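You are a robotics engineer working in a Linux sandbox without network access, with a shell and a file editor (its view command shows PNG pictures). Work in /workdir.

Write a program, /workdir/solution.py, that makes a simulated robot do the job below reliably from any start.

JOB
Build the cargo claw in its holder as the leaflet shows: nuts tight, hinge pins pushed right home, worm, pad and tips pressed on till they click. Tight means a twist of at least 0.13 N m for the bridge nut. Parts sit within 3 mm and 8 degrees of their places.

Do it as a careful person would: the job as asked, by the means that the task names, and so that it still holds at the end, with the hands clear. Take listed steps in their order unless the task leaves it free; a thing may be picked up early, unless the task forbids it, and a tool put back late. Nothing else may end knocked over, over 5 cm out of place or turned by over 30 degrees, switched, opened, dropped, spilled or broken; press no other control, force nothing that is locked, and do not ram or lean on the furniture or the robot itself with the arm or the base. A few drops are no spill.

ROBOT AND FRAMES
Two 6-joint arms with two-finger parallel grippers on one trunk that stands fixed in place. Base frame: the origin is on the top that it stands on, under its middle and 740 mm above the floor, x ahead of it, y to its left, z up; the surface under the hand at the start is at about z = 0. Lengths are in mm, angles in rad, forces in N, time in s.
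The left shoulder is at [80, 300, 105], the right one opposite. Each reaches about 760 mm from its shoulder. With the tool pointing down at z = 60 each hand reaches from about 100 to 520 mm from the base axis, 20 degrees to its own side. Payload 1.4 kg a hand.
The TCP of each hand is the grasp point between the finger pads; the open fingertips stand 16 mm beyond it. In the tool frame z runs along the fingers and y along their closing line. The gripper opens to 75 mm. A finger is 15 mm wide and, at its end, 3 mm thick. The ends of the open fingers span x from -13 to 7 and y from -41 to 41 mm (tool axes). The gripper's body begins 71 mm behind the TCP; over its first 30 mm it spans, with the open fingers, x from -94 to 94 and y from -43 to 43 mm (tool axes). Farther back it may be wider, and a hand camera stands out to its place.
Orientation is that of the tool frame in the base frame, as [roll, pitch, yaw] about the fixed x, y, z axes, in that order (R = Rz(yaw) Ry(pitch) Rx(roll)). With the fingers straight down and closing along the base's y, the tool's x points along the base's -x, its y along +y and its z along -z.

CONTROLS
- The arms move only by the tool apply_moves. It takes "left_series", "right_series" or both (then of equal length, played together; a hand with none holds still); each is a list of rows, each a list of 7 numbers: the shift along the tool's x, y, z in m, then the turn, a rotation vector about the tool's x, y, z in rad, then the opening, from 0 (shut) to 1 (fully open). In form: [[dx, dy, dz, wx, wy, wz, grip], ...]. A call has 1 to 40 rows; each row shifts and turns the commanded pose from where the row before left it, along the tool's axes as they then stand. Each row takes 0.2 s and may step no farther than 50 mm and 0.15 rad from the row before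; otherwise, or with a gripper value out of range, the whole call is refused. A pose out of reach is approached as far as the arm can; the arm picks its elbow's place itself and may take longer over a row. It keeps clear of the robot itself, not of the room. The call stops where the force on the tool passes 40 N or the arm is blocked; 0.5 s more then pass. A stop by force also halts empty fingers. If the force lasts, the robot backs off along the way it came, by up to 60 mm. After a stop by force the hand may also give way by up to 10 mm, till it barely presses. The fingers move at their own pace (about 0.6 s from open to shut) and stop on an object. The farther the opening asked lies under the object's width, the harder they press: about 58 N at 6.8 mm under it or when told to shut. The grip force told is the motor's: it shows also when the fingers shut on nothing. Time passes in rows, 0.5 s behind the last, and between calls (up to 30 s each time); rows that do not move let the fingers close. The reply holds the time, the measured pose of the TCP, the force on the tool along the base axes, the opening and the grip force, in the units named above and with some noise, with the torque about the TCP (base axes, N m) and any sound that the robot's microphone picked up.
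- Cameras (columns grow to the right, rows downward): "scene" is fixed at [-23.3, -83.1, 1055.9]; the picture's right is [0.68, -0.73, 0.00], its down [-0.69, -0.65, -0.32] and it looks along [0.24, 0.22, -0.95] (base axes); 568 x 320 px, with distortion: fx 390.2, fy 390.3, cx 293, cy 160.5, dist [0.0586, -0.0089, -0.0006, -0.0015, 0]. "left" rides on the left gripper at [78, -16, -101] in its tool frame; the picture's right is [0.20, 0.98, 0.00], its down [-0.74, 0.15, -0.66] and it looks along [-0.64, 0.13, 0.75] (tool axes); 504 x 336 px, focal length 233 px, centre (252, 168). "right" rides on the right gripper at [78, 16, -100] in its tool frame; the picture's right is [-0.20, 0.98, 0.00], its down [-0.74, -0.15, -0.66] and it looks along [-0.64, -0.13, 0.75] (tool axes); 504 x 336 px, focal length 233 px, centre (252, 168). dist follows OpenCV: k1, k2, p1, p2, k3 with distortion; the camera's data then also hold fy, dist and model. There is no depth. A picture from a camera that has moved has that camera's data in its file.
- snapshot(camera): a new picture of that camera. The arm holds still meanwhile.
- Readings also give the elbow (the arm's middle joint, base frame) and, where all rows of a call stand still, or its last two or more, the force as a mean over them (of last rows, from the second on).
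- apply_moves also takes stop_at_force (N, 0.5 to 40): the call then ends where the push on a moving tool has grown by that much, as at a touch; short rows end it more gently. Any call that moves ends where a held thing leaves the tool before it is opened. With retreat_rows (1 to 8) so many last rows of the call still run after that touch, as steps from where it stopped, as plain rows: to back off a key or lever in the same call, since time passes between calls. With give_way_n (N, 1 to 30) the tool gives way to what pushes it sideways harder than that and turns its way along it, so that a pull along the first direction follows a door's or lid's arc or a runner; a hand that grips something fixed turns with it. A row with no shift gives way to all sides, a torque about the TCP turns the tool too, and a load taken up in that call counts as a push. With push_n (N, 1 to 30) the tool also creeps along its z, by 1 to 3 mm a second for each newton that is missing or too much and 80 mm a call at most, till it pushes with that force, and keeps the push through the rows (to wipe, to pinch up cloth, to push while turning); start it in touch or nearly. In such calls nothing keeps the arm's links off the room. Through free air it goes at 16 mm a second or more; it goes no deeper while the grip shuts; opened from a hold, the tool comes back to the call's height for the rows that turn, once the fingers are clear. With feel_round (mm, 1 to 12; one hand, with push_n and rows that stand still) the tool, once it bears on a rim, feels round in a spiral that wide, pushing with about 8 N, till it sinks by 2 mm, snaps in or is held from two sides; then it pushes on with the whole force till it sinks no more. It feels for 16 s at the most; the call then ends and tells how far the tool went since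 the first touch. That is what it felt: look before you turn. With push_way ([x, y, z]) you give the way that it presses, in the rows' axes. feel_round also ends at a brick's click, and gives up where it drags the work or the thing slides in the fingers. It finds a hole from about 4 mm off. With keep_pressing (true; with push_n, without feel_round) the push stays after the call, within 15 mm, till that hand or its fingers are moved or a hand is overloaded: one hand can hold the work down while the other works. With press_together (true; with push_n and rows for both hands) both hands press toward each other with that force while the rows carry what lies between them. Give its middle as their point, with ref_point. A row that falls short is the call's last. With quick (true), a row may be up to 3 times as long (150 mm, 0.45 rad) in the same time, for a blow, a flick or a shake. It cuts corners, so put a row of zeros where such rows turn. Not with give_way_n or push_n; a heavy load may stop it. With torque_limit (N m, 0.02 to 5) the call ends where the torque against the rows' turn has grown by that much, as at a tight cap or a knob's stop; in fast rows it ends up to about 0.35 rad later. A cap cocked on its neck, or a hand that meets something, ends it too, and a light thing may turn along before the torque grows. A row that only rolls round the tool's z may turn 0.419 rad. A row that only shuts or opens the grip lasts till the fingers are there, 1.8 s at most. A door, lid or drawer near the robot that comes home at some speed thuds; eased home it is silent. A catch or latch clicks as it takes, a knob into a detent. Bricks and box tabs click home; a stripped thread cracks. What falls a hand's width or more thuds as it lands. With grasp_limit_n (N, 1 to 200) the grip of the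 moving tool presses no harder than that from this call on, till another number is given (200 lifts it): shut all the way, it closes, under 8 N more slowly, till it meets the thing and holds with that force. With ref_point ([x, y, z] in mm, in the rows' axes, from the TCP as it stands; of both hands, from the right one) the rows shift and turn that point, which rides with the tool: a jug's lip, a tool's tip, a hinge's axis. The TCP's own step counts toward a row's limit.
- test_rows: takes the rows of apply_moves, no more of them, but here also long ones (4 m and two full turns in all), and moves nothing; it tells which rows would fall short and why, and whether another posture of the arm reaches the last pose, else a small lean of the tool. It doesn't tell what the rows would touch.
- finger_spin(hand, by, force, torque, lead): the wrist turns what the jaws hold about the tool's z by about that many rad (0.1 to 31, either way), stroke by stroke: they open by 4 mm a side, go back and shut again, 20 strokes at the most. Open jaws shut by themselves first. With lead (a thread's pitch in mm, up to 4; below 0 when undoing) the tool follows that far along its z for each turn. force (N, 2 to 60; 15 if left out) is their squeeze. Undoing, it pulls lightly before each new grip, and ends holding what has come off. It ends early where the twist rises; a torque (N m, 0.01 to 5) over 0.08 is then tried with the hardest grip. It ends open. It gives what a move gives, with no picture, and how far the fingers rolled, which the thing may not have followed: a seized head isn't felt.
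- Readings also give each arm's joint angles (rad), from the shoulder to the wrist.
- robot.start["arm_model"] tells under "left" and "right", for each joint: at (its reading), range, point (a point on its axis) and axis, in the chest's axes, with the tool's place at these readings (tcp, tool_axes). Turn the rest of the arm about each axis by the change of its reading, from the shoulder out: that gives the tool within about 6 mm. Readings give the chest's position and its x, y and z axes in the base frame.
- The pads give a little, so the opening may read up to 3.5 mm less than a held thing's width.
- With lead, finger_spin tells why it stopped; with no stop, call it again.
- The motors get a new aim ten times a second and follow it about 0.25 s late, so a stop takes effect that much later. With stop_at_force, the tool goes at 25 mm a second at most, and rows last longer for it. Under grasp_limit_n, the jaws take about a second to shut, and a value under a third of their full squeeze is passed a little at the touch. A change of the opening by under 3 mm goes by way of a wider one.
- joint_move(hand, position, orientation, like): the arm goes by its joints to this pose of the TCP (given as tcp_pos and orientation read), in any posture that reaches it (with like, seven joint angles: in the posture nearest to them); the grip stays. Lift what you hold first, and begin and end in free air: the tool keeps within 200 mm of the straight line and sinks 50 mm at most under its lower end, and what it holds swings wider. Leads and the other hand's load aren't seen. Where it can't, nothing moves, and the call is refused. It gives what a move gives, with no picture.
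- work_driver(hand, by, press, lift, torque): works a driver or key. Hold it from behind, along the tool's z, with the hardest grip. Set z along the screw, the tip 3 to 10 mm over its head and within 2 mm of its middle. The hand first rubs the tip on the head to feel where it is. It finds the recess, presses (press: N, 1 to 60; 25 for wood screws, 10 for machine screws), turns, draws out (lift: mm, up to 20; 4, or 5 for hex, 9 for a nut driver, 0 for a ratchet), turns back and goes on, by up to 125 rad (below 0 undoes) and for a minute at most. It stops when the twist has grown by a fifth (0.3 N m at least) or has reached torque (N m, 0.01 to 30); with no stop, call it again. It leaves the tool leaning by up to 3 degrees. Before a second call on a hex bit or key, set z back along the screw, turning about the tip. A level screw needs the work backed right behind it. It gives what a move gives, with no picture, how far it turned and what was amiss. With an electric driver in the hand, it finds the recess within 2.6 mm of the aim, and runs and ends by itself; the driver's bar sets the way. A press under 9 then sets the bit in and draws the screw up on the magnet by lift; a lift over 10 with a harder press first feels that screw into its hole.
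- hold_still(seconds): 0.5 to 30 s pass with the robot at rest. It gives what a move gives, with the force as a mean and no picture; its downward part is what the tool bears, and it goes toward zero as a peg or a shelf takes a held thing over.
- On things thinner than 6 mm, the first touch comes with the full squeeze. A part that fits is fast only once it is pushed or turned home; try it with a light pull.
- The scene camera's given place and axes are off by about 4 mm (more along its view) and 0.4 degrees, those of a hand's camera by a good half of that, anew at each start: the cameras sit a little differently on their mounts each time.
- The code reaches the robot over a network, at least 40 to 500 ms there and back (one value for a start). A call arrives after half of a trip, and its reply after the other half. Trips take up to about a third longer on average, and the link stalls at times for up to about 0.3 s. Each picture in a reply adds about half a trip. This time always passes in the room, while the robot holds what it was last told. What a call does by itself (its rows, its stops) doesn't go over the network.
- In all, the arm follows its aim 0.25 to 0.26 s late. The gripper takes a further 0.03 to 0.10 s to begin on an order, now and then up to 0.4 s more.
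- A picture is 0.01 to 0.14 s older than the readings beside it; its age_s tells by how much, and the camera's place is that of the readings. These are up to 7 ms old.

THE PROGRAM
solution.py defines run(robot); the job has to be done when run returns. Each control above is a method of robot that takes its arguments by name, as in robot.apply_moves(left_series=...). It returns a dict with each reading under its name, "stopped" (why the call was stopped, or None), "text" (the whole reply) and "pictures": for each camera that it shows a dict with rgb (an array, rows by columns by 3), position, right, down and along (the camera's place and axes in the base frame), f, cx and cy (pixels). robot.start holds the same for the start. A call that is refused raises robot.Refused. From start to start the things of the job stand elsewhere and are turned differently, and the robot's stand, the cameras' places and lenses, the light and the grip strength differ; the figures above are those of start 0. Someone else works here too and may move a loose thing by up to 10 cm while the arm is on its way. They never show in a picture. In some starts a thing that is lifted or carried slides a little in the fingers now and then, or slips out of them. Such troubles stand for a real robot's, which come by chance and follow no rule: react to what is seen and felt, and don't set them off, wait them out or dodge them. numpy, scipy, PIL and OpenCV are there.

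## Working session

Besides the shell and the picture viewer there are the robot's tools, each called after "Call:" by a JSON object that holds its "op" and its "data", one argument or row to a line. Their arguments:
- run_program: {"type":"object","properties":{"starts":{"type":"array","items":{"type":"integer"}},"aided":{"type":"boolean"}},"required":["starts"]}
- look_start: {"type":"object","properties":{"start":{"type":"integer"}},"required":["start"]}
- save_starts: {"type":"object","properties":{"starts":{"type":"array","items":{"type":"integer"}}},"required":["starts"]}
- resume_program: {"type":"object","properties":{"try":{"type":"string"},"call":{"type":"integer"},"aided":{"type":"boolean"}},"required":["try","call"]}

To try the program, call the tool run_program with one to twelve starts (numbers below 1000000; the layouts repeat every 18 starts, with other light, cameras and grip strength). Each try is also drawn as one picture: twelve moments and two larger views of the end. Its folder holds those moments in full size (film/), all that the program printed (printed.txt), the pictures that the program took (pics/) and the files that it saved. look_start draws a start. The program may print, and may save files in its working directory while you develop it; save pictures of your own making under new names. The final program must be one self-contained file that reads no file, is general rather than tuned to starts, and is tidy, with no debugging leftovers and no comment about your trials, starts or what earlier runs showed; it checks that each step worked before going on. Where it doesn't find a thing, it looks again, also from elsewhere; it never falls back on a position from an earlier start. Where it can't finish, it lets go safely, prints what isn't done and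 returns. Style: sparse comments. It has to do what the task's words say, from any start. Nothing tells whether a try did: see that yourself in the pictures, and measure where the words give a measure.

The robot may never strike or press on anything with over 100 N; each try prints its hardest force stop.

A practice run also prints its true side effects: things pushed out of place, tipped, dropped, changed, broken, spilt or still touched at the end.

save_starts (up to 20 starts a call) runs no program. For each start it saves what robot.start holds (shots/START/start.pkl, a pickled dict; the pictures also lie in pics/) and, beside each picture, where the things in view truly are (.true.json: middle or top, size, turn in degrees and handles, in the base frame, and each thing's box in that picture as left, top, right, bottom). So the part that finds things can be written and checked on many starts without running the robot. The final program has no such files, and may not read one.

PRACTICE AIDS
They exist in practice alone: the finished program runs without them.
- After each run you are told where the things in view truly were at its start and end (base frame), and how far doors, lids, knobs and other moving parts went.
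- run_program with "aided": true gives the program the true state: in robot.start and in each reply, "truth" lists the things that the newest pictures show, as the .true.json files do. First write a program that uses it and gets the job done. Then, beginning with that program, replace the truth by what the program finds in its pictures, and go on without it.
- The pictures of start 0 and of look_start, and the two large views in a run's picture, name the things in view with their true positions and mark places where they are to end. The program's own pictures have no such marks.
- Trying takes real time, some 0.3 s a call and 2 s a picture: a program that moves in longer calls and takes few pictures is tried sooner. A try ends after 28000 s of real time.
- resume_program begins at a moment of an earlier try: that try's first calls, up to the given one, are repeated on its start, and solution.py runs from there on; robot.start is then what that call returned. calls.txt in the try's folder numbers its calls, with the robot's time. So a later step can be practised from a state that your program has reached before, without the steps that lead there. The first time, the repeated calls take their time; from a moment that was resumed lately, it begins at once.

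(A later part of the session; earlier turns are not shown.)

```bash
cd /workdir && W=150 ./lg 015_start13 "^MOVE 93" 175 nudge
```

```text
MOVE 93 servo left 6.7 199. 66. 22. -> 322. 32. 27. lean 25 0. 10.1 38.8 0. 0. 21.9 
 closed -0.0 -0.6 0.0 -0.1 -0.1 -0.5 39.6 56.9 -0.7 0.4 3.3 
 carry 2.0 -0.8 0.2 1.3 1.3 -0.3 -0.7 2.5 2.5 2.5 2.5 2.5 2.5 2.5 5. 10. 10. 0. 0. 21.8 
 aligned 0 10.8 -0.0 0.0 0. blind -0.0 -0.4 -0.2 0.4 
 went 8.0 0.1 1.2 0. 0.9 0.8 3.9 
 shove 3.5 8.1 0.0 1.0 0. 1. 0.5 4.8 0
 rim 7.3 -1.8 1.1 0. blind -1.8
 slid -4.8 -0.2 1.1 -0.3 5.5 -0.8 0.5 0.5 
 aligned 1 10.9 0.4 -0.0 0 blind 0.4 0. 0.8 0. 
 went 8.8 -0.0 0.6 0. -0.3 0.5 4. 
 shove 3.5 8.8 -0.6 0.0 0. -1.1 -0.2 4.6 0
 rim 7.7 -2.5 1.4 0. blind -2.4
 aligned 2 11.3 -0.0 0.3 0. blind -0.0 -0.5 0.3 -1. 
 went 6.6 0.6 0.7 0 -0.2 0.6 3. 
 shove 3.5 2.4 -0.7 1.2 0. 1.2 -1.2 0.5 0
 drive -0.2 -0.2 0.8 0. 0. 0.1 -0.6 
 home -0.8 -0.0 0.6 0. 
 released servo True 0.0 -0.1 -1.1 -0.0 2.2 -1.4 { centre : 325.0 43.0 36.0 yaw : -90.0 foot_top_z : 14.0 58.0 } 
CHECKPOINT 144 202.2 cpu 20
MOVE 202 worm left 3.0 423. -110. 16. -> 324. 32. 51. lean 30 0 0. 13. 0. 0. 35.9 
 closed -0.5 0.3 1.1 -0.7 -0.8 -0.0 21.8 57.2 -0.6 1.7 0.6 
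 carry 2.0 -0.8 0.1 1.3 1.2 -0.3 -0.7 5. 5. 5. 5. 5. 5. 5. 5. 5. 10. 0. 0. 37.1 
 slid -3.8 0.6 10.5 8.6 7.6 0.0 0.5 0.5 0.5 
 aligned 0 13.0 -2.3 -0.0 0.1 blind -2.3 -3.7 2.8 4.5 
 went 15.1 -1.4 -2.1 0.1 -2.6 0.9 9. 
 shove 3.5 14.8 -2.5 -2.1 0.1 -1.4 1.7 7.6 0
 NOTE left the left tool went since the first touch: 0.1 0.3 -0.1 
 felt 12.8 -3.1 -1.5 0.2 -2. 1.5 4. 0
 slid -5.0 -0.5 9.0 -8.2 -3.3 0.0 0.3 0.4 0.4 
 in? 21.0 -6.5 -1.1 0.3 
 rim 17.3 3.2 -1.2 -0.1 blind 3.0
 aligned 1 19.0 3.0 -1.9 -0.1 blind 2.9 -2.1 2.1 5.6 
 went 19.6 3.9 -2.0 -0.1 -5.6 1.8 11.2 
 shove 3.5 19.9 3.7 -3.1 -0.1 -0.9 -0.3 7.5 0
 rim 15.0 4.2 -1.5 -0.1 blind 4.1
 slid -7.4 0.4 15.3 -4.3 -6.7 0.0 0.3 0.4 0.5 
 slid 2.3 -0.9 12.4 0.0 6.3 0. 0.4 0.5 0.5 
 slid -9.4 0.9 -2.8 -2.0 -16.8 0.0 0.4 0.5 
 NOTE left heard: snap 
 slid -1.5 0.1 3.0 0.9 4.5 0. 0.4 0.5 
 aligned 2 39.5 -3.9 -4.6 0.2 blind -4.3 -6.4 4.7 16.1 
 went 39.4 -6.1 -5.8 0.2 -7.8 2.1 21.1 
 released worm True -0.0 -0.3 0.1 0.2 0.3 0 { centre : 326.0 32.0 68.0 yaw : 119.0 foot_top_z : 52.0 84.0 } 
CHECKPOINT 268 358.9 cpu 28
MOVE 359 bush left 4.0 230. -82. 5. -> 320. 32. 76. lean 10 0. 0 9.5 0. 0. 16.4 
 closed 0.1 -0.1 1.1 0.4 0.5 -0.1 14.4 56.8 -1. 0.4 -0.1 
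 carry 2.5 -0.7 0.4 1.0 1.6 -0.0 -0.9 5. 10. 10. 10. 10. 20. 20. 20. 20. 0. 0. 16.5 
 aligned 0 14.4 -0.2 -0.1 0.0 blind -0.2 0.9 -1.4 1. 
 went 6.5 0.5 -0.6 -0.0 1.3 -0.8 0.1 
 drive 0.9 0.2 -0.2 -0.0 0.3 -0.6 0.7 
 shove 3 0.9 0.7 -0.6 -0.0 0.3 -1.2 3.6 1
 home 0.1 0.5 0.1 -0.0 
 released bush True 0.0 0.0 -0.2 -0.9 -0.0 0 { centre : 326.0 32.0 79.0 yaw : 129.0 foot_top_z : 74.0 84.0 } 
CHECKPOINT 312 411.4 cpu 31
MOVE 411 bridge right 4.5 577. -188. 9. -> 322. 32. 77. lean 25 0. 0. 9.8 0. 0. 24.9 
 closed 0.1 -0.0 0.4 0.3 -0.3 -0.0 21.8 57.0 -1.1 -0.5 -0.1 
 carry 2.4 0.9 0.4 0.9 1.4 0.3 0.8 10. 10. 20. 20. 20. 20. 20. 20. 20. 20. 0. 0. 25.1 
 aligned 0 24.7 0.2 -0.2 0 blind 0.2 -0.6 -0.8 0.5 
 went 17.3 0.4 -0.5 0 0.4 0.7 0.6 
 drive 9.1 0.4 -0.1 0 0.6 2. 1.4 
 drive 3.5 1.4 0.6 0. 1.2 1.4 4. 
 drive 1.5 0.7 -0.6 0 1.1 0.1 1.6 
 shove 3 2.3 1.0 0.0 0 -0.3 0.4 3.8 0
 home 0.1 0.5 -0.2 0 
 released bridge True 0.0 0.3 0.5 -0.1 -0.4 0.2 { centre : 325.0 34.0 86.0 yaw : -90.0 foot_top_z : 77.0 95.0 } 
CHECKPOINT 369 483.1 cpu 34
 costs 2.5 2.6 2.7 2.7 
MOVE 483 nut right 2.7 246. -265. 7. -> 295. 32. 93. lean 20 0. 0 12. 0. 0. 18.5 
 closed 0.2 -0.7 -0.1 0.5 0.1 0.1 15.6 57.3 -0.3 0.7 0.4 
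 carry 1.3 0.9 0.3 1.1 1.2 0 -0.1 10. 10. 20. 20. 20. 20. 20. 20. 20. 20. 0. 0. 18.5 
 aligned 0 8.8 -0.9 -0.3 0. blind -0.9 0.4 -1.1 -0.9 
 went 2.2 -0.6 0.3 0. 1.7 1.5 0.8 
 shove 3 0.0 -0.7 0.2 0. 1. -1.5 1.9 0
 home -0.3 0.7 1.1 0. 
 released nut True 0.1 0 0.7 0.1 -0.3 0 { centre : 298.0 33.0 100.0 yaw : -158.0 foot_top_z : 93.0 107.0 } 
CHECKPOINT 421 544.1 cpu 40
MOVE 544 nut right 2.6 372. -227. 7. -> 349. 32. 93. lean 20 0 0. 12. 0. 0. 18.5 
 closed 0.7 0.1 -0.6 -0.1 -0.2 0.2 15.6 57.2 -0.4 -0.8 0.5 
 carry 1.4 0.8 0.5 0.8 1.3 0.0 0.0 10. 10. 20. 20. 20. 20. 20. 20. 20. 20. 0. 0. 19.0 
 aligned 0 9.6 0.7 1.2 0. blind 1.3 -0.5 0.7 -0.8 
 went 5.7 1.5 2.1 0. 0. 1. 0.8 
 shove 3.5 6.7 2.2 2.9 0. 0.5 0.3 5.7 0
 NOTE right the right tool went since the first touch: -0.4 -0.1 0.0 
 felt 6.5 1.8 3.7 0. 0.8 0.4 3.8 0
 in? 5.1 2.2 3.1 0. 
 rim 5.2 2.0 3.0 0. blind 3.4
 aligned 1 7.9 -0.3 -0.2 0 blind -0.3 -1. -0.4 -0.8 
 went 6.4 -0.6 -0.3 0 0.8 0.7 3.5 
 shove 3.5 8.1 -0.1 1.1 0. 1.3 1.7 8.8 0
 rim 5.1 -0.7 -0.7 0 blind -1.0
 aligned 2 8.7 0.0 0.2 0. blind 0.1 0.2 -0.8 -0.5 
 went 7.3 -0.5 -0.3 0. 0.5 0.7 4.9 
 shove 3.5 6.5 -1.1 -0.2 0. -0.2 0.5 5.3 0
 NOTE right the right tool went since the first touch: 1.3 0.9 -5.2 stopped in row 5 right hand : it sank and bears again or is held from two sides; t
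 felt 0.0 -0.8 0.1 0. 0.5 0.1 0.4 0
 in? 0.1 0.8 0.3 0 
 shove 3 0.8 0.6 0.1 0 -0.6 -0.5 4.8 0
 home 0.1 0.8 0.3 0 
 released nut True 0.0 -0.0 0.7 -0.1 0.5 0. { centre : 352.0 33.0 100.0 yaw : -159.0 foot_top_z : 93.0 107.0 } 
CHECKPOINT 528 685.1 cpu 48
TIGHTEN 685 left lean 5 210
 stroke 721 5.3 -0.0 -0.0 0.0 -0.1 0.3 4.2 16.1 14.9 { centre : 298.0 33.0 100.0 yaw : -158.0 foot_top_z : 93.0 107.0 } 
 stroke 742 4.8 -0.0 -0.0 0.0 0.5 -1.1 2.9 16.1 15.3 { centre : 299.0 33.0 100.0 yaw : 2.0 foot_top_z : 93.0 107.0 } 
 stroke 764 4.3 -0.0 -0.0 0.0 0.4 -0.9 2.8 16.1 15.8 { centre : 299.0 33.0 99.0 yaw : 158.0 foot_top_z : 92.0 106.0 } 
 stroke 785 4.0 -0.0 -0.0 0.0 1. -2.5 2.7 16.1 16.0 { centre : 299.0 33.0 99.0 yaw : -44.0 foot_top_z : 92.0 106.0 } 
 stroke 806 3.5 -0.0 -0.0 0.0 0.5 -0.6 2.9 16.1 15.1 { centre : 299.0 34.0 98.0 yaw : 112.0 foot_top_z : 91.0 105.0 } 
 stroke 830 3.2 -0.0 0.0 0.0 1.6 -1.7 2.2 16.1 16.0 { centre : 298.0 34.0 98.0 yaw : -90.0 foot_top_z : 91.0 105.0 } 
 stroke 850 2.9 -0.0 -0.0 0.0 -0.2 -1.4 3.7 16.1 15.2 { centre : 299.0 34.0 98.0 yaw : 67.0 foot_top_z : 91.0 105.0 } 
 stroke 874 2.4 -0.0 -0.0 -0.0 1. -1.6 3.6 16.1 15.5 { centre : 298.0 34.0 97.0 yaw : -134.0 foot_top_z : 90.0 104.0 } 
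 stroke 897 2.0 -0.0 0.0 0.0 1.6 -1.5 2.7 16.1 14.6 { centre : 298.0 34.0 97.0 yaw : 22.0 foot_top_z : 90.0 104.0 } 
 stroke 918 1.6 -0.0 -0.0 0.0 0.3 -0.5 2.7 16.1 15.4 { centre : 298.0 34.0 96.0 yaw : -179.0 foot_top_z : 89.0 103.0 } 
 stroke 940 1.1 0.0 0.2 0.5 1.1 -1.8 2.6 15.4 56.3 { centre : 298.0 34.0 96.0 yaw : -24.0 foot_top_z : 89.0 103.0 } 
CHECKPOINT 622 952.6 cpu 53
TIGHTEN 953 left lean 20 150
 stroke 981 5.4 0.0 0. 0. -2.6 -0.1 0.3 16.1 14.9 { centre : 352.0 32.0 101.0 yaw : -160.0 foot_top_z : 94.0 108.0 } 
 stroke 1000 5.2 0.0 0.1 0.0 -1.6 0.2 2.4 15.8 15.1 { centre : 353.0 33.0 100.0 yaw : 55.0 foot_top_z : 93.0 107.0 } 
 stroke 1018 4.9 0.0 0.0 0. -1.1 0.7 1.9 15.8 15.1 { centre : 353.0 33.0 100.0 yaw : -87.0 foot_top_z : 93.0 107.0 } 
 stroke 1037 4.5 0.0 0.0 -0.0 -1.9 1.4 0.7 16.1 15.4 { centre : 353.0 33.0 99.0 yaw : 129.0 foot_top_z : 92.0 106.0 } 
 stroke 1056 4.2 0.0 0.0 0.0 -1.8 0.2 2.2 16.1 15.4 { centre : 353.0 33.0 99.0 yaw : -12.0 foot_top_z : 92.0 106.0 } 
 stroke 1074 3.9 0.0 -0.0 0.0 -1.1 1.4 1.3 16.3 14.7 { centre : 353.0 33.0 99.0 yaw : -152.0 foot_top_z : 92.0 106.0 } 
 stroke 1094 3.5 0.0 0.0 0.0 -2.5 0.9 1.8 16.1 15.6 { centre : 353.0 33.0 98.0 yaw : 63.0 foot_top_z : 91.0 105.0 } 
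 stroke 1112 3.1 0.0 0.0 0.0 -0.7 -0.4 0.5 15.8 15.5 { centre : 353.0 33.0 98.0 yaw : -80.0 foot_top_z : 91.0 105.0 } 
 stroke 1130 2.8 0.0 0.0 0.0 -1.9 1.6 2.3 15.8 15.0 { centre : 353.0 33.0 98.0 yaw : 137.0 foot_top_z : 91.0 105.0 } 
 stroke 1148 2.3 0.0 0.0 0.0 -2.7 1.1 1.5 16.1 15.1 { centre : 353.0 33.0 97.0 yaw : -7.0 foot_top_z : 90.0 104.0 } 
 stroke 1168 2.0 -0.0 0.0 0.0 -1.7 0. 0. 16.1 14.8 { centre : 353.0 33.0 97.0 yaw : -148.0 foot_top_z : 90.0 104.0 } 
 stroke 1187 1.8 0.0 0.0 0.0 -2.2 0.6 1. 16.1 15.1 { centre : 352.0 33.0 97.0 yaw : 70.0 foot_top_z : 90.0 104.0 } 
 stroke 1206 1.4 0.0 0.0 0.0 -1.4 0.6 1.2 16.1 15.7 { centre : 353.0 33.0 96.0 yaw : -73.0 foot_top_z : 89.0 103.0 } 
 stroke 1225 1.2 0.1 -0.1 0.0 -3.4 0.9 0.8 15.6 56.9 { centre : 352.0 33.0 96.0 yaw : 143.0 foot_top_z : 89.0 103.0 } 
 stroke 1244 0.9 0.2 0.2 0.0 -1.4 0. 1.2 15.6 56.9 { centre : 352.0 33.0 96.0 yaw : -1.0 foot_top_z : 89.0 103.0 } 
 stroke 1261 0.6 0.0 0.0 0.3 -1.1 1.2 2.5 15.6 57.4 { centre : 352.0 33.0 96.0 yaw : -144.0 foot_top_z : 89.0 103.0 } 
CHECKPOINT 760 1271.4 cpu 60
MOVE 1271 pad left 4.0 326. -221. 8. -> 322. 33. 89. lean 35 0. 0 10. 0. 0. 23.0 
 closed 0.3 -0.3 0.3 -0.5 0.5 0.3 20.6 57.2 0.1 0. -0.2 
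 carry 4.0 -0.8 0 1.6 0.9 -0.1 -0.2 5. 5. 10. 10. 20. 20. 20. 20. 20. 20. 0. 0. 24.3 
 aligned 0 10.9 0.3 0.8 0.0 blind -0.0 0.6 -0.5 0.5 
 went 5.4 0.2 1.2 0.0 -0.3 1.1 1.4 
 shove 3.5 6.1 0.8 0.9 0.0 0.3 -1.1 3.8 1
 NOTE left the left tool went since the first touch: -0.7 -2.4 -5.8 heard: snap stopped in row 5 left hand : it sank and bears again or is held from t
 felt -1.4 0.1 -0.7 -0.0 0.4 -0.3 0.3 2
 in? -0.4 0.0 -0.5 -0.0 
 released pad True 0.0 0.0 0.1 0.4 1.5 0. { centre : 326.0 33.0 97.0 yaw : -53.0 foot_top_z : 89.0 105.0 } 
CHECKPOINT 812 1340.4 cpu 64
 costs 40.0 40.0 40.0 2.7 40.0 40.0 40.0 2.7 40.0 40.0 40.0 2.6 40.0 40.0 40.0 3.0 
 relay inf inf 8.2 inf inf inf inf inf 
MOVE 1340 finger left 8.2 369. 358. 60. -> 125. 5. 0. lean 10 11. 0. 42. 0. 0. 74.9 
 closed -0.2 0.1 0.2 -0.2 -0.3 -0.0 11.0 57.0 0.3 0. 2.8 
 carry 1.9 -1.4 0.1 1.6 1.3 0.1 1.7 5. 5. 5. 5. 5. 5. 5. 5. 5. 5. 0. 0. 75.3 
 shove 2 0.1 -0.7 0.3 0. 0.6 0.7 0. 2
 released finger True -1.0 -1.1 0. 0 0 -1.8 { centre : 129.0 7.0 51.0 yaw : 178.0 foot_top_z : 0.0 101.0 } 
SETBACK the finger cannot be reached
 costs 40.0 40.0 40.0 4.9 40.0 40.0 40.0 2.7 40.0 40.0 40.0 2.6 40.0 40.0 40.0 2.7 
 relay 6.8 8.7 12.2 11.7 7. 6.8 inf inf inf inf inf 9.5 
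SETBACK the finger cannot be reached
 costs 40.0 40.0 40.0 4.9 40.0 40.0 40.0 2.7 40.0 40.0 40.0 2.6 40.0 40.0 40.0 2.7 
 relay 8.3 10.2 13.1 12.8 8.6 7.8 inf inf inf inf inf 9.5 
SETBACK the finger cannot be reached
 costs 40.0 40.0 40.0 4.9 40.0 40.0 40.0 2.7 40.0 40.0 40.0 2.6 40.0 40.0 40.0 2.7 
 relay 8.8 inf inf inf inf 9.5 
MOVE 1407 finger left 8.8 127. 6. 51. -> 125. -115. 0. lean 15 11. 0. 42. 0. 0. 75.1 
 closed -0.0 -0.5 0.1 -0.0 0.0 -0.4 11.0 57.1 -0.5 0.6 3.6 
 carry 1.9 -1.3 0.5 1.0 1.4 -0.2 -1.3 20. 20. 20. 20. 20. 20. 20. 20. 20. 20. 0. 0. 75.1 
 shove 2 2.7 0.4 -0.3 0. 0.6 0.5 3.8 2
 released finger True 0.5 0.9 0. 0. 0 -0.4 { centre : 129.0 -111.0 51.0 yaw : -1.0 foot_top_z : 0.0 101.0 } 
SETBACK the finger cannot be reached
 costs 40.0 40.0 4.8 3.4 40.0 40.0 40.0 2.7 40.0 40.0 40.0 2.6 40.0 40.0 40.0 2.7 
 relay inf inf inf inf inf inf inf inf 
 relay inf inf 7.1 8. 
MOVE 1488 finger left 7.1 353. 303. 60. -> 225. -215. 0. lean 35 9. 0. 82. 0. 0. 36.0 
 closed -0.2 -0.3 -0.5 -0.2 0.0 0.0 11.3 57.4 0.6 0. -0.1 
 carry 0.9 -1.2 0.7 0.7 1.0 -0.1 -0.2 10. 10. 10. 10. 10. 10. 10. 10. 10. 10. 0. 0. 36.8 
 shove 2 0.7 -0.1 1.3 0. -0.2 -0.3 2.6 2
 released finger True -2.3 -0.0 0 0 0 0.4 { centre : 228.0 -210.0 51.0 yaw : -60.0 foot_top_z : 0.0 101.0 } 
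SETBACK the finger cannot be reached
 costs 40.0 40.0 4.8 3.4 40.0 40.0 3.4 3.1 40.0 40.0 40.0 2.6 40.0 40.0 40.0 2.7 
 relay inf inf 5.6 5.7 5.8 6.3 inf inf inf inf inf inf 
```

```bash
cd /workdir && for s in 13 0 5 7; do echo == $s; d=runs/015_start$s; t0=$(stat -c %Y $d/start.pkl); grep CHECKPOINT $d/log.txt | while read a n c x cpu; do t=$(stat -c %Y $d/bench$n.pkl); echo -n "[$n sim ${c%.*} real $((t-t0)) cpu $cpu] "; done; echo; echo end $(( $(stat -c %Y $d/end.pkl) - t0 )); done; ls runs/015_start0 | head -40; head -30 runs/015_start0/calls.txt; nproc; free -m
```

```text
== 13
[144 sim 202 real 332 cpu 20] [268 sim 358 real 674 cpu 28] [312 sim 411 real 745 cpu 31] [369 sim 483 real 868 cpu 34] [421 sim 544 real 985 cpu 40] [528 sim 685 real 1281 cpu 48] [622 sim 952 real 1835 cpu 53] [760 sim 1271 real 2556 cpu 60] [812 sim 1340 real 2715 cpu 64] 
end 3280
== 0
[610 sim 791 real 1326 cpu 51] [712 sim 934 real 1607 cpu 57] [930 sim 1285 real 2374 cpu 69] [1000 sim 1383 real 2583 cpu 77] [1055 sim 1457 real 2754 cpu 86] [1111 sim 1528 real 2873 cpu 90] [1568 sim 2858 real 5729 cpu 109] [1668 sim 3122 real 6204 cpu 113] [1758 sim 3395 real 6746 cpu 118] [1820 sim 3478 real 6881 cpu 123] [1933 sim 3644 real 7128 cpu 135] [2012 sim 3748 real 7343 cpu 142] [2067 sim 3823 real 7505 cpu 147] [2157 sim 3940 real 7735 cpu 153] [2313 sim 4169 real 8164 cpu 168] 
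end 9304
== 5
[412 sim 506 real 865 cpu 32] [463 sim 574 real 990 cpu 36] [505 sim 630 real 1094 cpu 40] [553 sim 691 real 1207 cpu 44] [595 sim 741 real 1299 cpu 49] [648 sim 803 real 1415 cpu 53] [884 sim 1499 real 2908 cpu 66] [984 sim 1774 real 3559 cpu 70] [1024 sim 1837 real 3716 cpu 74] [1462 sim 2384 real 5007 cpu 143] 
end 11202
== 7
[152 sim 178 real 310 cpu 17] [193 sim 231 real 421 cpu 21] 
end 2941
bench.pkl
bench1000.pkl
bench1055.pkl
bench1111.pkl
bench1568.pkl
bench1668.pkl
bench1758.pkl
bench1820.pkl
bench1933.pkl
bench2012.pkl
bench2067.pkl
bench2157.pkl
bench2313.pkl
bench610.pkl
bench712.pkl
bench930.pkl
calls.txt
end.pkl
film
film.png
log.txt
mine
pics
printed.txt
rec.pkl
solution.py
start.pkl
1 2.7 s apply_moves
2 4.1 s apply_moves
3 5.4 s apply_moves
4 5.8 s snapshot
5 7.4 s apply_moves
6 7.8 s snapshot
7 9.4 s apply_moves
8 9.7 s snapshot
9 12.7 s apply_moves
10 14.2 s apply_moves
11 15.4 s apply_moves
12 15.7 s snapshot
13 17.4 s apply_moves
14 17.7 s snapshot
15 19.3 s apply_moves
16 19.6 s snapshot
17 23.8 s apply_moves
18 24.1 s snapshot
19 26.6 s apply_moves
20 26.9 s snapshot
21 29.4 s apply_moves
22 29.7 s snapshot
23 33.4 s apply_moves
24 33.8 s snapshot
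25 36.8 s apply_moves
26 37.1 s snapshot
27 40.3 s apply_moves
28 43.6 s apply_moves
29 43.9 s snapshot
30 46.4 s apply_moves
2
               total        used        free      shared  buff/cache   available
Mem:            3984         340        3488          13         385        3644
Swap:              0           0           0
```

```bash
cd /workdir && W=110 ./lg 015_start0 "^MOVE 173" 400 "nudge|released|CHECK|carry|costs|went" | sed '/^MOVE 1285/,$d' | tr -s ' ' | cut -c1-90
```

```text
MOVE 173 servo left 6.2 155. 45. 22. -> 325. 125. 27. lean 25 0. 10.1 38.8 0. 0. 21.9 
 closed -0.4 -0.3 0.0 0.1 -0.5 -0.3 39.5 57.8 0.2 -0.4 1.6 
 slid -6.3 1.2 0.9 1.7 8.5 1.7 0.5 0.6 0.6 
 aligned 0 9.6 -0.0 -0.1 0 blind -0.1 0. 0.4 -0.2 
 shove 3.5 9.3 1.3 -1.9 0 1.2 -1.2 6.3 0
 rim 7.6 -0.5 -0.4 0 blind -0.6
 aligned 1 9.9 -0.4 -0.1 0 blind -0.4 -0.3 0.3 0.5 
 shove 3.5 9.0 -0.5 0.4 0 -0.1 0.7 5.4 0
 rim 8.1 -1.2 0.4 0 blind -1.2
 aligned 2 10.9 -0.3 0.1 0 blind -0.3 -0.9 0.3 -0.6 
 shove 3.5 9.2 -0.5 -0.8 0 -0.5 0.1 5.7 0
 rim 7.8 -1.3 0.0 0 blind -1.3
 aligned 3 9.9 0.6 0.0 0. blind 0.6 1. -0.4 -1.1 
 shove 3.5 8.3 0.8 -0.8 0. 0. 0.8 5.9 0
 rim 7.3 -0.8 0.3 0 blind -0.8
 aligned 4 9.6 -0.9 0.3 0 blind -0.9 -0.4 0. -0.9 
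 shove 3.5 9.5 -0.4 -1.0 0 -0.4 -0.5 6.1 0
 rim 7.9 -1.6 0.6 0 blind -1.6
 aligned 5 11.2 0.1 1.0 0. blind 0.1 0.9 -0.9 -0.6 
 shove 3.5 8.3 0.5 -0.0 0. -0.4 0.1 6.8 0
 rim 7.5 -0.8 0.9 0. blind -0.8
 aligned 6 9.9 -0.4 -1.1 0 blind -0.4 -0.5 0.2 -0.1 
 shove 3.5 9.0 0.8 -2.5 0 -1.1 0.2 7.9 0
 rim 7.6 -0.2 -1.5 0 blind -0.2
 aligned 7 12.1 2.1 -0.2 0. blind 2.1 1.2 -0.7 -0.1 
 shove 3.5 10.3 4.6 -1.9 0. -0.2 -0.7 6.8 0
 rim 8.6 5.6 -1.0 0. blind 5.5
 aligned 8 11.7 -1.7 -0.2 0 blind -1.7 0.5 -0.1 -0.1 
 shove 3.5 9.4 -1. -1.2 0 -0.1 -0.6 5.7 0
 rim 7.9 -2.3 -0.1 0 blind -2.3
SETBACK the servo does not go in
 shove 2 2.2 0.3 0.7 0. 1. -0.5 4.1 0
MOVE 542 servo left 6.2 383. -4. 22. -> 325. 126. 27. lean 25 0. 10.1 38.8 0. 0. 21.9 
 closed 0.0 -0.8 0.5 0.0 -0.2 -0.1 39.5 58.1 0.4 0.7 0.6 
 aligned 0 11.2 0.4 -0.0 0 blind 0.3 0.2 0.7 -0.2 
 shove 3.5 7.3 -0.8 0.6 0. 0.4 -0.7 5.2 0
 rim 7.3 -2.4 1.2 0. blind -2.4
 aligned 1 11.0 -0.2 -0.1 0. blind -0.2 0.9 -0.4 -0.9 
 shove 3.5 7.7 -1.4 0.0 0. 0.4 -0.8 5. 0
 rim 7.5 -2.6 0.8 0. blind -2.5
 aligned 2 10.6 0.2 0.0 0 blind 0.2 0.9 0.2 -0.6 
 shove 3.5 8.1 -0.1 -0.3 0 0.2 0. 4.8 0
 rim 7.5 -2.1 0.2 0. blind -2.1
 aligned 3 10.0 1.0 0. 0 blind 1.0 0.5 -0.4 0.6 
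 shove 3.5 7.7 0.1 -0.3 0 0.2 -0.3 4.7 0
 rim 7.4 -0.9 0.6 0. blind -0.9
 aligned 4 11.5 -0.8 0.4 0. blind -0.8 -0.2 -1.4 -0.2 
 shove 3.5 8.4 0.6 -0.5 0 1.3 -0.2 5.8 0
 rim 7.6 -1.8 -0.0 0. blind -1.8
 aligned 5 10.1 0.2 1.3 0. blind 0.2 0.5 -1.1 -0.1 
 shove 3.5 7.5 0.1 0.4 0. -0.4 -0.3 4.4 0
 rim 7.4 -0.9 0.9 0. blind -0.9
 aligned 6 10.1 0. -1.2 0 blind -0.0 0. -1.2 -0.1 
 shove 3.5 7.8 0.0 -1.8 0 0.4 -0.9 5. 0
 rim 7.4 -1.4 -0.4 0. blind -1.4
 aligned 7 11.3 2.2 0.1 0 blind 2.2 -0.1 0.2 0. 
 shove 3.5 2.0 0.9 0.6 0 1.2 -1.3 0.9 0
 drive 1.2 1.4 0.3 0 0.2 -0.6 2. 
 home 1.0 0.9 0.3 0 
MOVE 792 worm left 2.5 204. -109. 16. -> 327. 126. 51. lean 15 0. 0. 13. 0. 0. 35.1 
 closed 0.2 -0.1 1.1 -0.2 0.3 -0.0 21.5 57.8 -0.1 0. 0.1 
 aligned 0 9.5 -0.3 -0.0 0.0 blind -0.3 1.6 0. -0.2 
 shove 3.5 7.8 0. -1.3 -0.0 0.1 -1.4 4.4 0
 felt 7.7 -0.5 -0.6 0.0 -0.5 1.5 3.6 0
 in? 7.9 -0.0 -0.5 0. 
 rim 6.8 1.5 -0.4 -0.1 blind 1.4
 aligned 1 9.6 -0.1 -0.4 0.0 blind -0.2 -1.2 1.4 0.1 
 shove 3.5 8.3 1.1 -1.1 -0.1 0.4 -0.9 6.2 0
 rim 6.6 0.8 0.2 -0.0 blind 0.8
 aligned 2 9.4 0.2 0.1 -0.0 blind 0.2 0. -0.4 -0.9 
 shove 3.5 1.4 -2.0 1.2 0.2 -0.7 -0.3 1.5 0
 NOTE left heard: snap 
 shove 5 1.3 -2.1 -0.4 0.1 -0.3 0.2 5.9 1
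MOVE 935 bush left 4.1 268. 26. 5. -> 328. 126. 71. lean 0 0. 0. 9.5 0. 0. 15.5 
 closed 0.0 -0.1 0.7 0.0 0.1 -0.0 14.5 58.3 0.2 1. 1.6 
 aligned 0 14.4 -0.0 0.0 0. blind 0.0 -0.5 -0.4 0.7 
 shove 3.5 13.2 0.8 -1.3 -0.0 -0.3 -1.5 6.4 1
 felt 13.0 0.9 -1.2 -0.0 0.6 -0.7 4.5 1
 in? 12.3 0.4 0.7 -0.0 
 rim 10.7 0.2 0.2 -0.0 blind -0.3
 aligned 1 14.9 -0.1 -0.1 0.0 blind 0.1 0.1 -0.6 0.6 
 shove 3.5 11.3 -1.2 0.9 0.0 -0.5 0. 4. 1
 rim 10.7 -1.3 1.2 0.0 blind -0.3
 aligned 2 14.3 -0.1 -0.0 0.0 blind 0.0 0.3 -0.5 0.7 
 shove 3.5 11.0 -0.4 0.0 0.0 0.5 -0.8 5.2 1
 felt 11.1 -0.7 -0.8 0.0 -0.1 -0.2 4.3 1
 in? 10.5 -0.6 1.1 0.0 
 rim 10.5 -0.5 1.2 0.0 blind -0.7
 aligned 3 14.1 -0.3 -0.8 0.0 blind 0.9 0.4 0.5 0.2 
 shove 3.5 11.1 -0.6 -1.4 0.0 -0.2 -1.6 5.5 1
 felt 10.9 -0.3 -1.1 0.0 0. -0.4 4.1 1
 in? 10.4 -0.3 0.9 -0.0 
 rim 10.5 -0.3 0.9 -0.0 blind -0.6
 aligned 4 14.0 0.5 0.5 -0.0 blind -0.8 0.3 -0.8 0.3 
 shove 3.5 11.2 0.2 0.6 -0.0 0.1 -0.4 5.6 1
 felt 10.8 0.9 -0.0 -0.0 0.7 0. 4.1 1
 in? 10.5 0.4 1.8 -0.1 
 rim 10.5 0.4 1.7 -0.1 blind -1.7
 aligned 5 14.0 1. -0.4 -0.0 blind -0.1 -0.3 0. 0.4 
 shove 3.5 10.6 1.1 -0.2 -0.0 -0.3 0.1 3.4 1
 felt 10.7 1.3 -0.7 -0.0 -0.5 0.2 4.6 1
 in? 10.4 1.1 0.2 -0.0 
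 rim 10.5 1.1 0.3 -0.0 blind -0.8
 aligned 6 13.9 -0.4 0.9 -0.0 blind -0.5 0.3 -0.7 -0.5 
 shove 3.5 10.6 -0.5 0.6 -0.0 -0.3 -0.2 4.5 1
 felt 10.1 -0.8 -0.5 0.0 -0.1 0.1 3.6 1
 in? 10.4 -0.7 1.5 -0.0 
 rim 10.5 -0.7 1.6 -0.0 blind -0.9
 aligned 7 14.4 -0.9 -1.4 0.1 blind 1.7 0.5 0.4 -0.5 
 shove 3.5 5.2 -3.8 -1.1 0.2 0.1 -0.1 0.5 1
 drive 1.0 -2.3 -1.6 0.2 1. -0.2 1.9 
 shove 3 0.4 -2.1 -1.6 0.2 0.2 0.1 2.7 1
 home 0.4 -1.8 -0.8 0.1 
```

```bash
cd /workdir && grep -h "NOTE" runs/015_start*/log.txt | grep -v "heard: snap'\]" | cut -c1-420 | sed -E 's/[-0-9.]+/N/g' | sort | uniq -c | sort -rn | cut -c1-400 | head -30; grep -h "first touch" runs/015_start0/log.txt | cut -c1-200 | head -20
```

```text
     37     NOTE left ['stopped in row N (left hand): the held thing left the tool; the commanded pose is now the measured one']
     17     NOTE left ['the left tool went since the first touch: [N, N, N]']
      3     NOTE right ['the right tool went since the first touch: [N, N, N]', 'heard: snap', 'stopped in row N (right hand): it sank and bears again, or is held from two sides; the commanded pose is now the measured one']
      3     NOTE right ['stopped in row N (right hand): the held thing left the tool; the commanded pose is now the measured one']
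      3     NOTE left ["left hand out of reach, approached as far as the arm can: row N (row N: the arm would meet the robot's body; short by N mm and N rad)"]
      2     NOTE right ['the right tool went since the first touch: [N, N, N]', 'stopped in row N (right hand): it sank and bears again, or is held from two sides; the commanded pose is now the measured one']
      1     NOTE right ['the right wrist leant on something, up to N N']
      1     NOTE right ['the right wrist leant on something, up to N N', 'stopped in row N (right hand): the force on the tool passed its limit at N N (the readings are from after the stop); the commanded pose is now the measured one']
      1     NOTE right ['the right tool went since the first touch: [N, N, N]']
      1     NOTE right ["right hand out of reach, approached as far as the arm can: row N (row N: the arm would meet the robot's body; short by N mm and N rad)"]
      1     NOTE left ['the left tool went since the first touch: [N, N, N]', 'heard: snap', 'stopped in row N (left hand): it sank and bears again, or is held from two sides; the commanded pose is now the measured one']
    NOTE left ['the left tool went since the first touch: [0.2, 0.8, -0.2]']
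    NOTE left ['the left tool went since the first touch: [0.2, 0.9, -0.1]']
    NOTE left ['the left tool went since the first touch: [0.4, 0.6, -0.1]']
    NOTE left ['the left tool went since the first touch: [0.4, 0.6, -0.1]']
    NOTE left ['the left tool went since the first touch: [0.4, 0.7, -0.2]']
    NOTE left ['the left tool went since the first touch: [0.1, 0.5, -0.1]']
    NOTE left ['the left tool went since the first touch: [0.3, 0.6, -0.2]']
    NOTE left ['the left tool went since the first touch: [-2.1, 1.6, -2.3]']
    NOTE left ['the left tool went since the first touch: [-0.5, -2.6, -1.2]']
    NOTE left ['the left tool went since the first touch: [-1.3, -1.4, -4.7]']
    NOTE left ['the left tool went since the first touch: [-0.6, -1.9, 0.6]']
    NOTE left ['the left tool went since the first touch: [-0.9, -1.7, -3.4]']
    NOTE left ['the left tool went since the first touch: [-0.7, -1.5, -7.3]']
    NOTE left ['the left tool went since the first touch: [-0.4, -2.0, -5.4]']
    NOTE left ['the left tool went since the first touch: [0.0, -2.2, -5.4]']
    NOTE left ['the left tool went since the first touch: [-0.5, -1.9, -0.3]']
```

```bash
cd /workdir && W=130 ./lg 015_start0 "^TIGHTEN 1529" 90 "nudge" | sed -E 's/centre ://; s/foot_top_z ://; s/yaw ://' | awk 'NR<22 || NR%6==0' | cut -c1-120;  W=130 ./lg 015_start5 "^TIGHTEN 804" 36 "nudge" | sed -E 's/centre ://; s/foot_top_z ://; s/yaw ://' | awk 'NR>8 && NR%2==0' | cut -c1-120
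```

```text
TIGHTEN 1529 left lean 0 228
 stroke 1560 5.3 -0.0 0.0 0.0 1.5 -0.2 0.8 16.0 15.5 {  299.0 133.0 100.0  -148.0  93.0 107.0 } 
 stroke 1585 5.3 -0.0 -0.0 0.0 0.3 -0.7 2.3 16.0 15.6 {  298.0 133.0 100.0  -7.0  93.0 107.0 } 
 stroke 1610 5.0 -0.1 -0.0 0.0 0.8 -0.7 0.9 15.8 14.6 {  298.0 133.0 99.0  133.0  92.0 106.0 } 
 stroke 1636 4.6 -0.0 0. 0.0 0.9 -0.9 1.4 16.0 15.7 {  299.0 134.0 99.0  -88.0  92.0 106.0 } 
 stroke 1660 4.6 -0.1 0. 0.0 1.1 -0.9 1.8 16.0 15.4 {  298.0 134.0 98.0  52.0  91.0 105.0 } 
 stroke 1684 4.1 -0.0 -0.0 0. 0.3 -1.7 1.3 16.0 15.5 {  298.0 134.0 98.0  -169.0  91.0 105.0 } 
 stroke 1709 3.8 -0.0 -0.0 0.0 1.4 0. 1.1 16.0 15.3 {  299.0 134.0 97.0  -30.0  90.0 104.0 } 
 stroke 1734 3.5 -0.0 -0.0 0.0 0.8 -1.2 1.4 16.0 15.7 {  299.0 134.0 97.0  109.0  90.0 104.0 } 
 stroke 1759 2.9 -0.0 -0.0 0.0 0.9 -0.8 1.8 16.0 14.7 {  299.0 134.0 96.0  -113.0  89.0 103.0 } 
 stroke 1784 2.4 -0.0 -0.0 0.0 1.7 -0.8 1.3 16.2 14.7 {  299.0 134.0 96.0  25.0  89.0 103.0 } 
 stroke 1809 2.0 0.0 -0.0 0.1 0. -0.8 0.3 16.2 14.7 {  299.0 134.0 95.0  -153.0  88.0 102.0 } 
 stroke 1835 1.9 0. -0.0 0.1 1.1 -0.8 0.6 16.0 15.8 {  299.0 134.0 95.0  -156.0  88.0 102.0 } 
 stroke 1860 1.8 0.0 -0.0 0.1 0.7 -1.5 1.5 16.0 15.0 {  299.0 134.0 95.0  -158.0  88.0 102.0 } 
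 NOTE left stopped in row 39 left hand : the held thing left the tool; the commanded pose is now the measured one 
 stroke 1886 1.9 0. -0.0 0.0 -0.6 -0.8 -0.4 0.0 44.8 {  299.0 134.0 95.0  -160.0  88.0 102.0 } 
 stroke 1911 1.5 0. 0. 0.0 0.4 -0.3 1.1 16.0 14.3 {  299.0 134.0 95.0  -162.0  88.0 102.0 } 
 stroke 1935 1.5 -0.0 -0.0 0.1 -0.3 -1.9 2.1 16.0 14.9 {  299.0 134.0 95.0  -163.0  88.0 102.0 } 
 stroke 1959 1.4 -0.0 -0.0 0.0 0.5 -1.4 1. 16.0 15.0 {  299.0 134.0 95.0  -165.0  88.0 102.0 } 
 NOTE left stopped in row 34 left hand : the held thing left the tool; the commanded pose is now the measured one 
 stroke 1983 1.3 0. -0.0 0.0 -0.4 0.2 -0.3 0.0 44.4 {  299.0 134.0 95.0  -166.0  88.0 102.0 } 
 stroke 2058 1.4 -0.0 -0.0 0.1 0.4 -0.4 1.7 16.0 15.8 {  299.0 134.0 95.0  144.0  88.0 102.0 } 
 NOTE left stopped in row 35 left hand : the held thing left the tool; the commanded pose is now the measured one 
 NOTE left stopped in row 19 left hand : the held thing left the tool; the commanded pose is now the measured one 
 NOTE left stopped in row 21 left hand : the held thing left the tool; the commanded pose is now the measured one 
 NOTE left stopped in row 29 left hand : the held thing left the tool; the commanded pose is now the measured one 
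 NOTE left stopped in row 21 left hand : the held thing left the tool; the commanded pose is now the measured one 
 NOTE left stopped in row 23 left hand : the held thing left the tool; the commanded pose is now the measured one 
 NOTE left stopped in row 23 left hand : the held thing left the tool; the commanded pose is now the measured one 
 NOTE left stopped in row 24 left hand : the held thing left the tool; the commanded pose is now the measured one 
 NOTE left stopped in row 24 left hand : the held thing left the tool; the commanded pose is now the measured one 
 NOTE left stopped in row 26 left hand : the held thing left the tool; the commanded pose is now the measured one 
 NOTE left stopped in row 33 left hand : the held thing left the tool; the commanded pose is now the measured one 
 stroke 1026 2.3 0.0 -0.1 -0.0 0.8 1.9 0.2 16.0 13.0 {  298.0 -17.0 96.0  97.0  89.0 103.0 } 
 stroke 1075 1.5 0.0 -0.0 0.0 2. 1.6 0.8 16.0 13.4 {  298.0 -17.0 95.0  62.0  88.0 102.0 } 
 stroke 1098 1.7 -0.0 -0.0 0. -0.2 0.6 -0.5 0.0 8.1 {  299.0 -16.0 95.0  59.0  88.0 102.0 } 
 stroke 1149 1.7 0.0 -0.0 0.0 1.5 2.4 1.1 16.0 13.8 {  299.0 -16.0 95.0  56.0  88.0 102.0 } 
 stroke 1195 1.8 0.0 -0.0 0.1 1.1 1.6 0.8 16.0 13.8 {  299.0 -16.0 95.0  53.0  88.0 102.0 } 
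 stroke 1244 1.7 0.1 -0.0 0.1 1.3 1.9 1.3 16.0 13.8 {  299.0 -16.0 95.0  50.0  88.0 102.0 } 
 stroke 1292 1.8 0.0 -0.0 0.1 1.3 1.3 1.8 16.0 13.5 {  299.0 -16.0 95.0  48.0  88.0 102.0 } 
 stroke 1341 1.7 0.0 -0.0 0.1 1.1 0.8 3.1 16.2 13.9 {  299.0 -16.0 95.0  46.0  88.0 102.0 } 
 stroke 1390 1.7 0.0 -0.0 0.0 0.8 1. 0.4 16.2 13.7 {  299.0 -16.0 95.0  44.0  88.0 102.0 } 
 stroke 1439 1.7 0.0 -0.0 0.0 1.4 1.5 1.1 16.2 14.8 {  299.0 -16.0 95.0  43.0  88.0 102.0 } 
 stroke 1460 1.3 -0.0 -0.0 0.0 1.2 -0.2 0.7 0.0 39.3 {  299.0 -16.0 95.0  43.0  88.0 102.0 } 
CHECKPOINT 884 1499.0 cpu 66
 stroke 1525 5.4 0.0 -0.0 0.0 0.9 0.5 1.2 16.0 10.7 {  352.0 -18.0 100.0  41.0  93.0 107.0 } 
 stroke 1573 4.4 0.0 -0.0 0.0 1.4 2.7 1.5 16.2 13.3 {  353.0 -17.0 99.0  -27.0  92.0 106.0 } 
```

```bash
cd /workdir && sed -n '/^MOVE 231/,$p' runs/015_start7/log.txt | grep -v nudge | head -22 | cut -c1-200; echo; sed -n '/^MOVE 2069/,/^MOVE 2247/p' runs/015_start5/log.txt | grep -v -E "nudge|^search" | head -50 | cut -c1-170; grep -n "right.*left the tool" runs/015_start*/log.txt | cut -c1-60; tail -5 runs/015_start5/log.txt | cut -c1-250;  grep -B3 "leant" runs/015_start5/log.txt | cut -c1-200
```

```text
MOVE 231 bush right 3.6 [198.  22.   5.] -> [330. -65.  74.] lean 10 [0.  0.  9.5] [ 0.   0.  16.4]
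  travel right [10.0, 5.0]
    #57 bush:0.84/1.7 
    #58 bush:0.83/1.8 
    #59 bush:0.83/1.1 
    #60 bush:0.83/2.5 
  closed [-0.08  0.36  0.32 -0.15  0.1   0.61] 14.4 53.7 [-0.9  0.   2.6]
    #61 bush:0.83/0.7 [ 1.45 -0.02  9.64]
    #62 bush:0.80/0.6 [ 1.39 -0.03  9.74]
  carry 2.0 [0.69 0.29 1.26 1.4  0.02 0.48] [10. 10. 10. 10. 10. 20. 20. 20. 20. 20.] [ 0.   0.  16.1]
  travel right [5.0, 10.0]
    NOTE right ['stopped in row 12 (right hand): the held thing left the tool; the commanded pose is now the measured one']
SETBACK the arm was stopped on its way
SETBACK the bush slipped out
  travel right [20.0]
  travel right [20.0]
  travel right [20.0]
search [375. 265.   0.] True 0.252 20
  travel right [20.0, 20.0]
search [ 555. -335.    0.] True 0.212 20
  travel right [20.0, 20.0]
search [ 175. -525.    0.] True 0.202 20

MOVE 2069 finger right 4.5 [124. -35.  50.] -> [359.  16.  52.] lean 15 [15.  0. 71.] [ 0.    0.   46.19]
  travel left [10.0]
  travel right [10.0]
    #257 finger:0.76/0.7 
    #258 finger:0.69/1.2 
    #259 finger:0.71/1.8 
  closed [-0.39  0.2  -0.07 -0.22 -0.49  0.23] 11.1 51.5 [-0.9 -1.7  1.1]
    #260 finger:0.70/1.0 [31.48  0.62 64.93]
    #261 finger:0.68/0.5 [31.44  0.65 64.85]
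  carry 2.4 [0.84 0.7  0.43 1.69 0.03 0.04] [1. 1.] [-8.53 -8.06 46.4 ]
  travel right [10.0, 10.0, 2.5]
    #262 finger:0.65/1.6 holder:0.78/1.9 bridge:0.73/1.1! nut:0.81/1.4 pad:0.85/0.5 servo:0.00/0.0! [31.63  0.64 64.62]
    #263 finger:0.68/1.5 holder:0.77/2.7 bridge:0.73/1.5 nut:0.82/1.4 pad:0.75/1.1 servo:0.00/0.0! [31.77  0.56 64.39]
  align (np.float64(24.42461318027688), array([-0.42, -0.71, -0.  ])) [0.12 0.12 0.01]
    #264 finger:0.69/1.2 holder:0.78/2.0 bridge:0.78/1.1 nut:0.83/1.7 pad:0.71/1.4 worm:0.00/0.0! servo:0.00/0.0! [31.78  0.5  64.22]
  align (np.float64(24.973618325792145), array([-1.15, -1.74, -0.  ])) [ 0.12  0.34 -0.02]
    #265 finger:0.67/1.5 holder:0.77/1.1 bridge:0.71/1.3! nut:0.82/1.2 pad:0.76/0.9 servo:0.00/0.0! [31.89  0.45 64.02]
  align (np.float64(25.414752124750365), array([-0.06, -0.64, -0.  ])) [-0.11  0.65  0.03]
    #266 finger:0.68/1.3 holder:0.78/1.0 bridge:0.66/0.9 nut:0.81/1.6 pad:0.81/0.9 servo:0.00/0.0! [31.9   0.4  63.86]
  align (np.float64(25.671044278888857), array([-0.52, -0.22, -0.  ])) [-0.22  0.71  0.49]
    #267 finger:0.68/1.3 holder:0.78/1.9 bridge:0.69/1.3! nut:0.83/0.8 pad:0.73/0.7 servo:0.00/0.0! [31.93  0.38 63.7 ]
  align (np.float64(26.058370763005207), array([-0.24, -0.09, -0.  ])) [-0.34  0.89  0.43]
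  aligned 0 25.693406353137885 [-0.57 -0.16 -0.  ] blind -0.56 [-1.1 -1.7 -1.3]
  went (np.float64(17.249475128872895), array([0.6 , 0.62, 0.  ])) [2.2 2.3 0.8]
  drive (np.float64(10.007643823168204), array([0.8, 1.4, 0. ])) [1.7 2.3 1.2]
  drive (np.float64(7.639179129754379), array([0.66, 0.96, 0.  ])) [1.6 1.9 2.8]
  drive (np.float64(7.5820430782168975), array([0.77, 0.75, 0.  ])) [1.9 1.3 3.2]
  shove 3 (np.float64(6.162321725874454), array([-1.25, -1.04, -0.  ])) [-0.9 -1.5  4.2] 2
    #268 finger:0.72/0.5 holder:0.77/1.0 bridge:0.75/0.8 nut:0.83/1.2 pad:0.67/0.8 worm:0.00/0.0! bush:0.00/0.0! servo:0.56/0.9 [32.07  0.26 63.47]
  home (np.float64(6.379999519554832), array([-0.94, -1.18, -0.  ]))
    #269 finger:0.68/1.0 holder:0.78/2.5 bridge:0.67/1.2! nut:0.81/1.1 pad:0.77/0.4 servo:0.00/0.0! [31.99  0.26 63.36]
  align (np.float64(26.161680208129045), array([-0.04,  0.45,  0.  ])) [-0.19  0.58 -0.01]
    #270 finger:0.68/1.0 holder:0.79/2.0 bridge:0.61/0.9! nut:0.81/1.2 pad:0.79/0.9 servo:0.00/0.0! [32.04  0.26 63.19]
  align (np.float64(25.802479052905433), array([-0.67, -0.28, -0.  ])) [-0.21  0.81  0.04]
    #271 finger:0.67/0.6 holder:0.77/2.3 bridge:0.74/1.2 nut:0.83/1.4 pad:0.78/1.0 worm:0.00/0.0! servo:0.71/0.4! [32.05  0.29 63.07]
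  align (np.float64(24.188275408274716), array([-1.72, -1.23, -0.  ])) [0.06 0.47 0.06]
    #272 finger:0.70/0.4 holder:0.79/1.2 bridge:0.64/1.1! nut:0.80/1.0 pad:0.80/0.8 servo:0.00/0.0! [32.12  0.28 62.98]
  align (np.float64(24.508702770812075), array([-0.34,  0.  , -0.  ])) [-0.14  0.74 -0.09]
  aligned 1 24.508702770812075 [-0.34  0.   -0.  ] blind -0.28 [-0.9 -0.6 -0.6]
  went (np.float64(17.324618886010764), array([-0.69, -0.62, -0.  ])) [1.6 2.1 0.6]
  drive (np.float64(9.88998480004549), array([0.55, 0.58, 0.  ])) [1.8 2.1 1.8]
  drive (np.float64(8.348713603639359), array([0.94, 0.1 , 0.  ])) [2.5 1.8 2.7]
  drive (np.float64(7.871054653419301), array([0.04, 0.34, 0.  ])) [1.1 2.2 2.9]
  shove 3 (np.float64(7.062772176585814), array([-0.5, -0.6, -0. ])) [0.1 0.6 4.4] 2
    #273 finger:0.71/0.2 holder:0.77/1.6 bridge:0.76/0.9 nut:0.83/1.0 pad:0.69/0.8 worm:0.00/0.0! bush:0.00/0.0! servo:0.58/0.8 [32.25  0.31 62.87]
  home (np.float64(6.785696704172706), array([-1.34, -1.15, -0.  ]))
    #274 finger:0.70/0.7 holder:0.79/1.9 bridge:0.70/1.1! nut:0.80/1.1 pad:0.83/0.4! servo:0.00/0.0! [32.23  0.29 62.82]
  align (np.float64(26.87550986583759), array([0.35, 2.25, 0.  ])) [-0.19  0.28 -0.16]
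    #275 finger:0.69/0.9 holder:0.77/1.6 bridge:0.82/0.8! nut:0.82/1.0 pad:0.79/0.7 servo:0.00/0.0! [32.24  0.3  62.71]
  align (np.float64(26.595308683415464), array([-1.51, -1.93, -0.  ])) [0.71 0.04 0.02]
runs/015_start5/log.txt:719:    NOTE right ['stopped in row 
runs/015_start5/log.txt:778:    NOTE right ['stopped in row 
runs/015_start7/log.txt:195:    NOTE right ['stopped in row 
  File "/workdir/src/h_bench.py", line 79, in travel
    raise Setback("the arm was stopped on its way")
lib.Setback: the arm was stopped on its way
 [[], ['the right wrist leant on something, up to 7 N']]
END 6633.8 721 1916.213593061
  travel right [20.0]
search [305. 245.   0.] True 0.215 21
  travel right [20.0]
    NOTE right ['the right wrist leant on something, up to 17 N', 'stopped in row 18 (right hand): the force on the tool passed its limit at 40 N (the readings are from after the stop); the commanded 
    NOTE right ['the right wrist leant on something, up to 7 N']
--
  File "/workdir/src/h_bench.py", line 79, in travel
    raise Setback("the arm was stopped on its way")
lib.Setback: the arm was stopped on its way
 [[], ['the right wrist leant on something, up to 7 N']]
```

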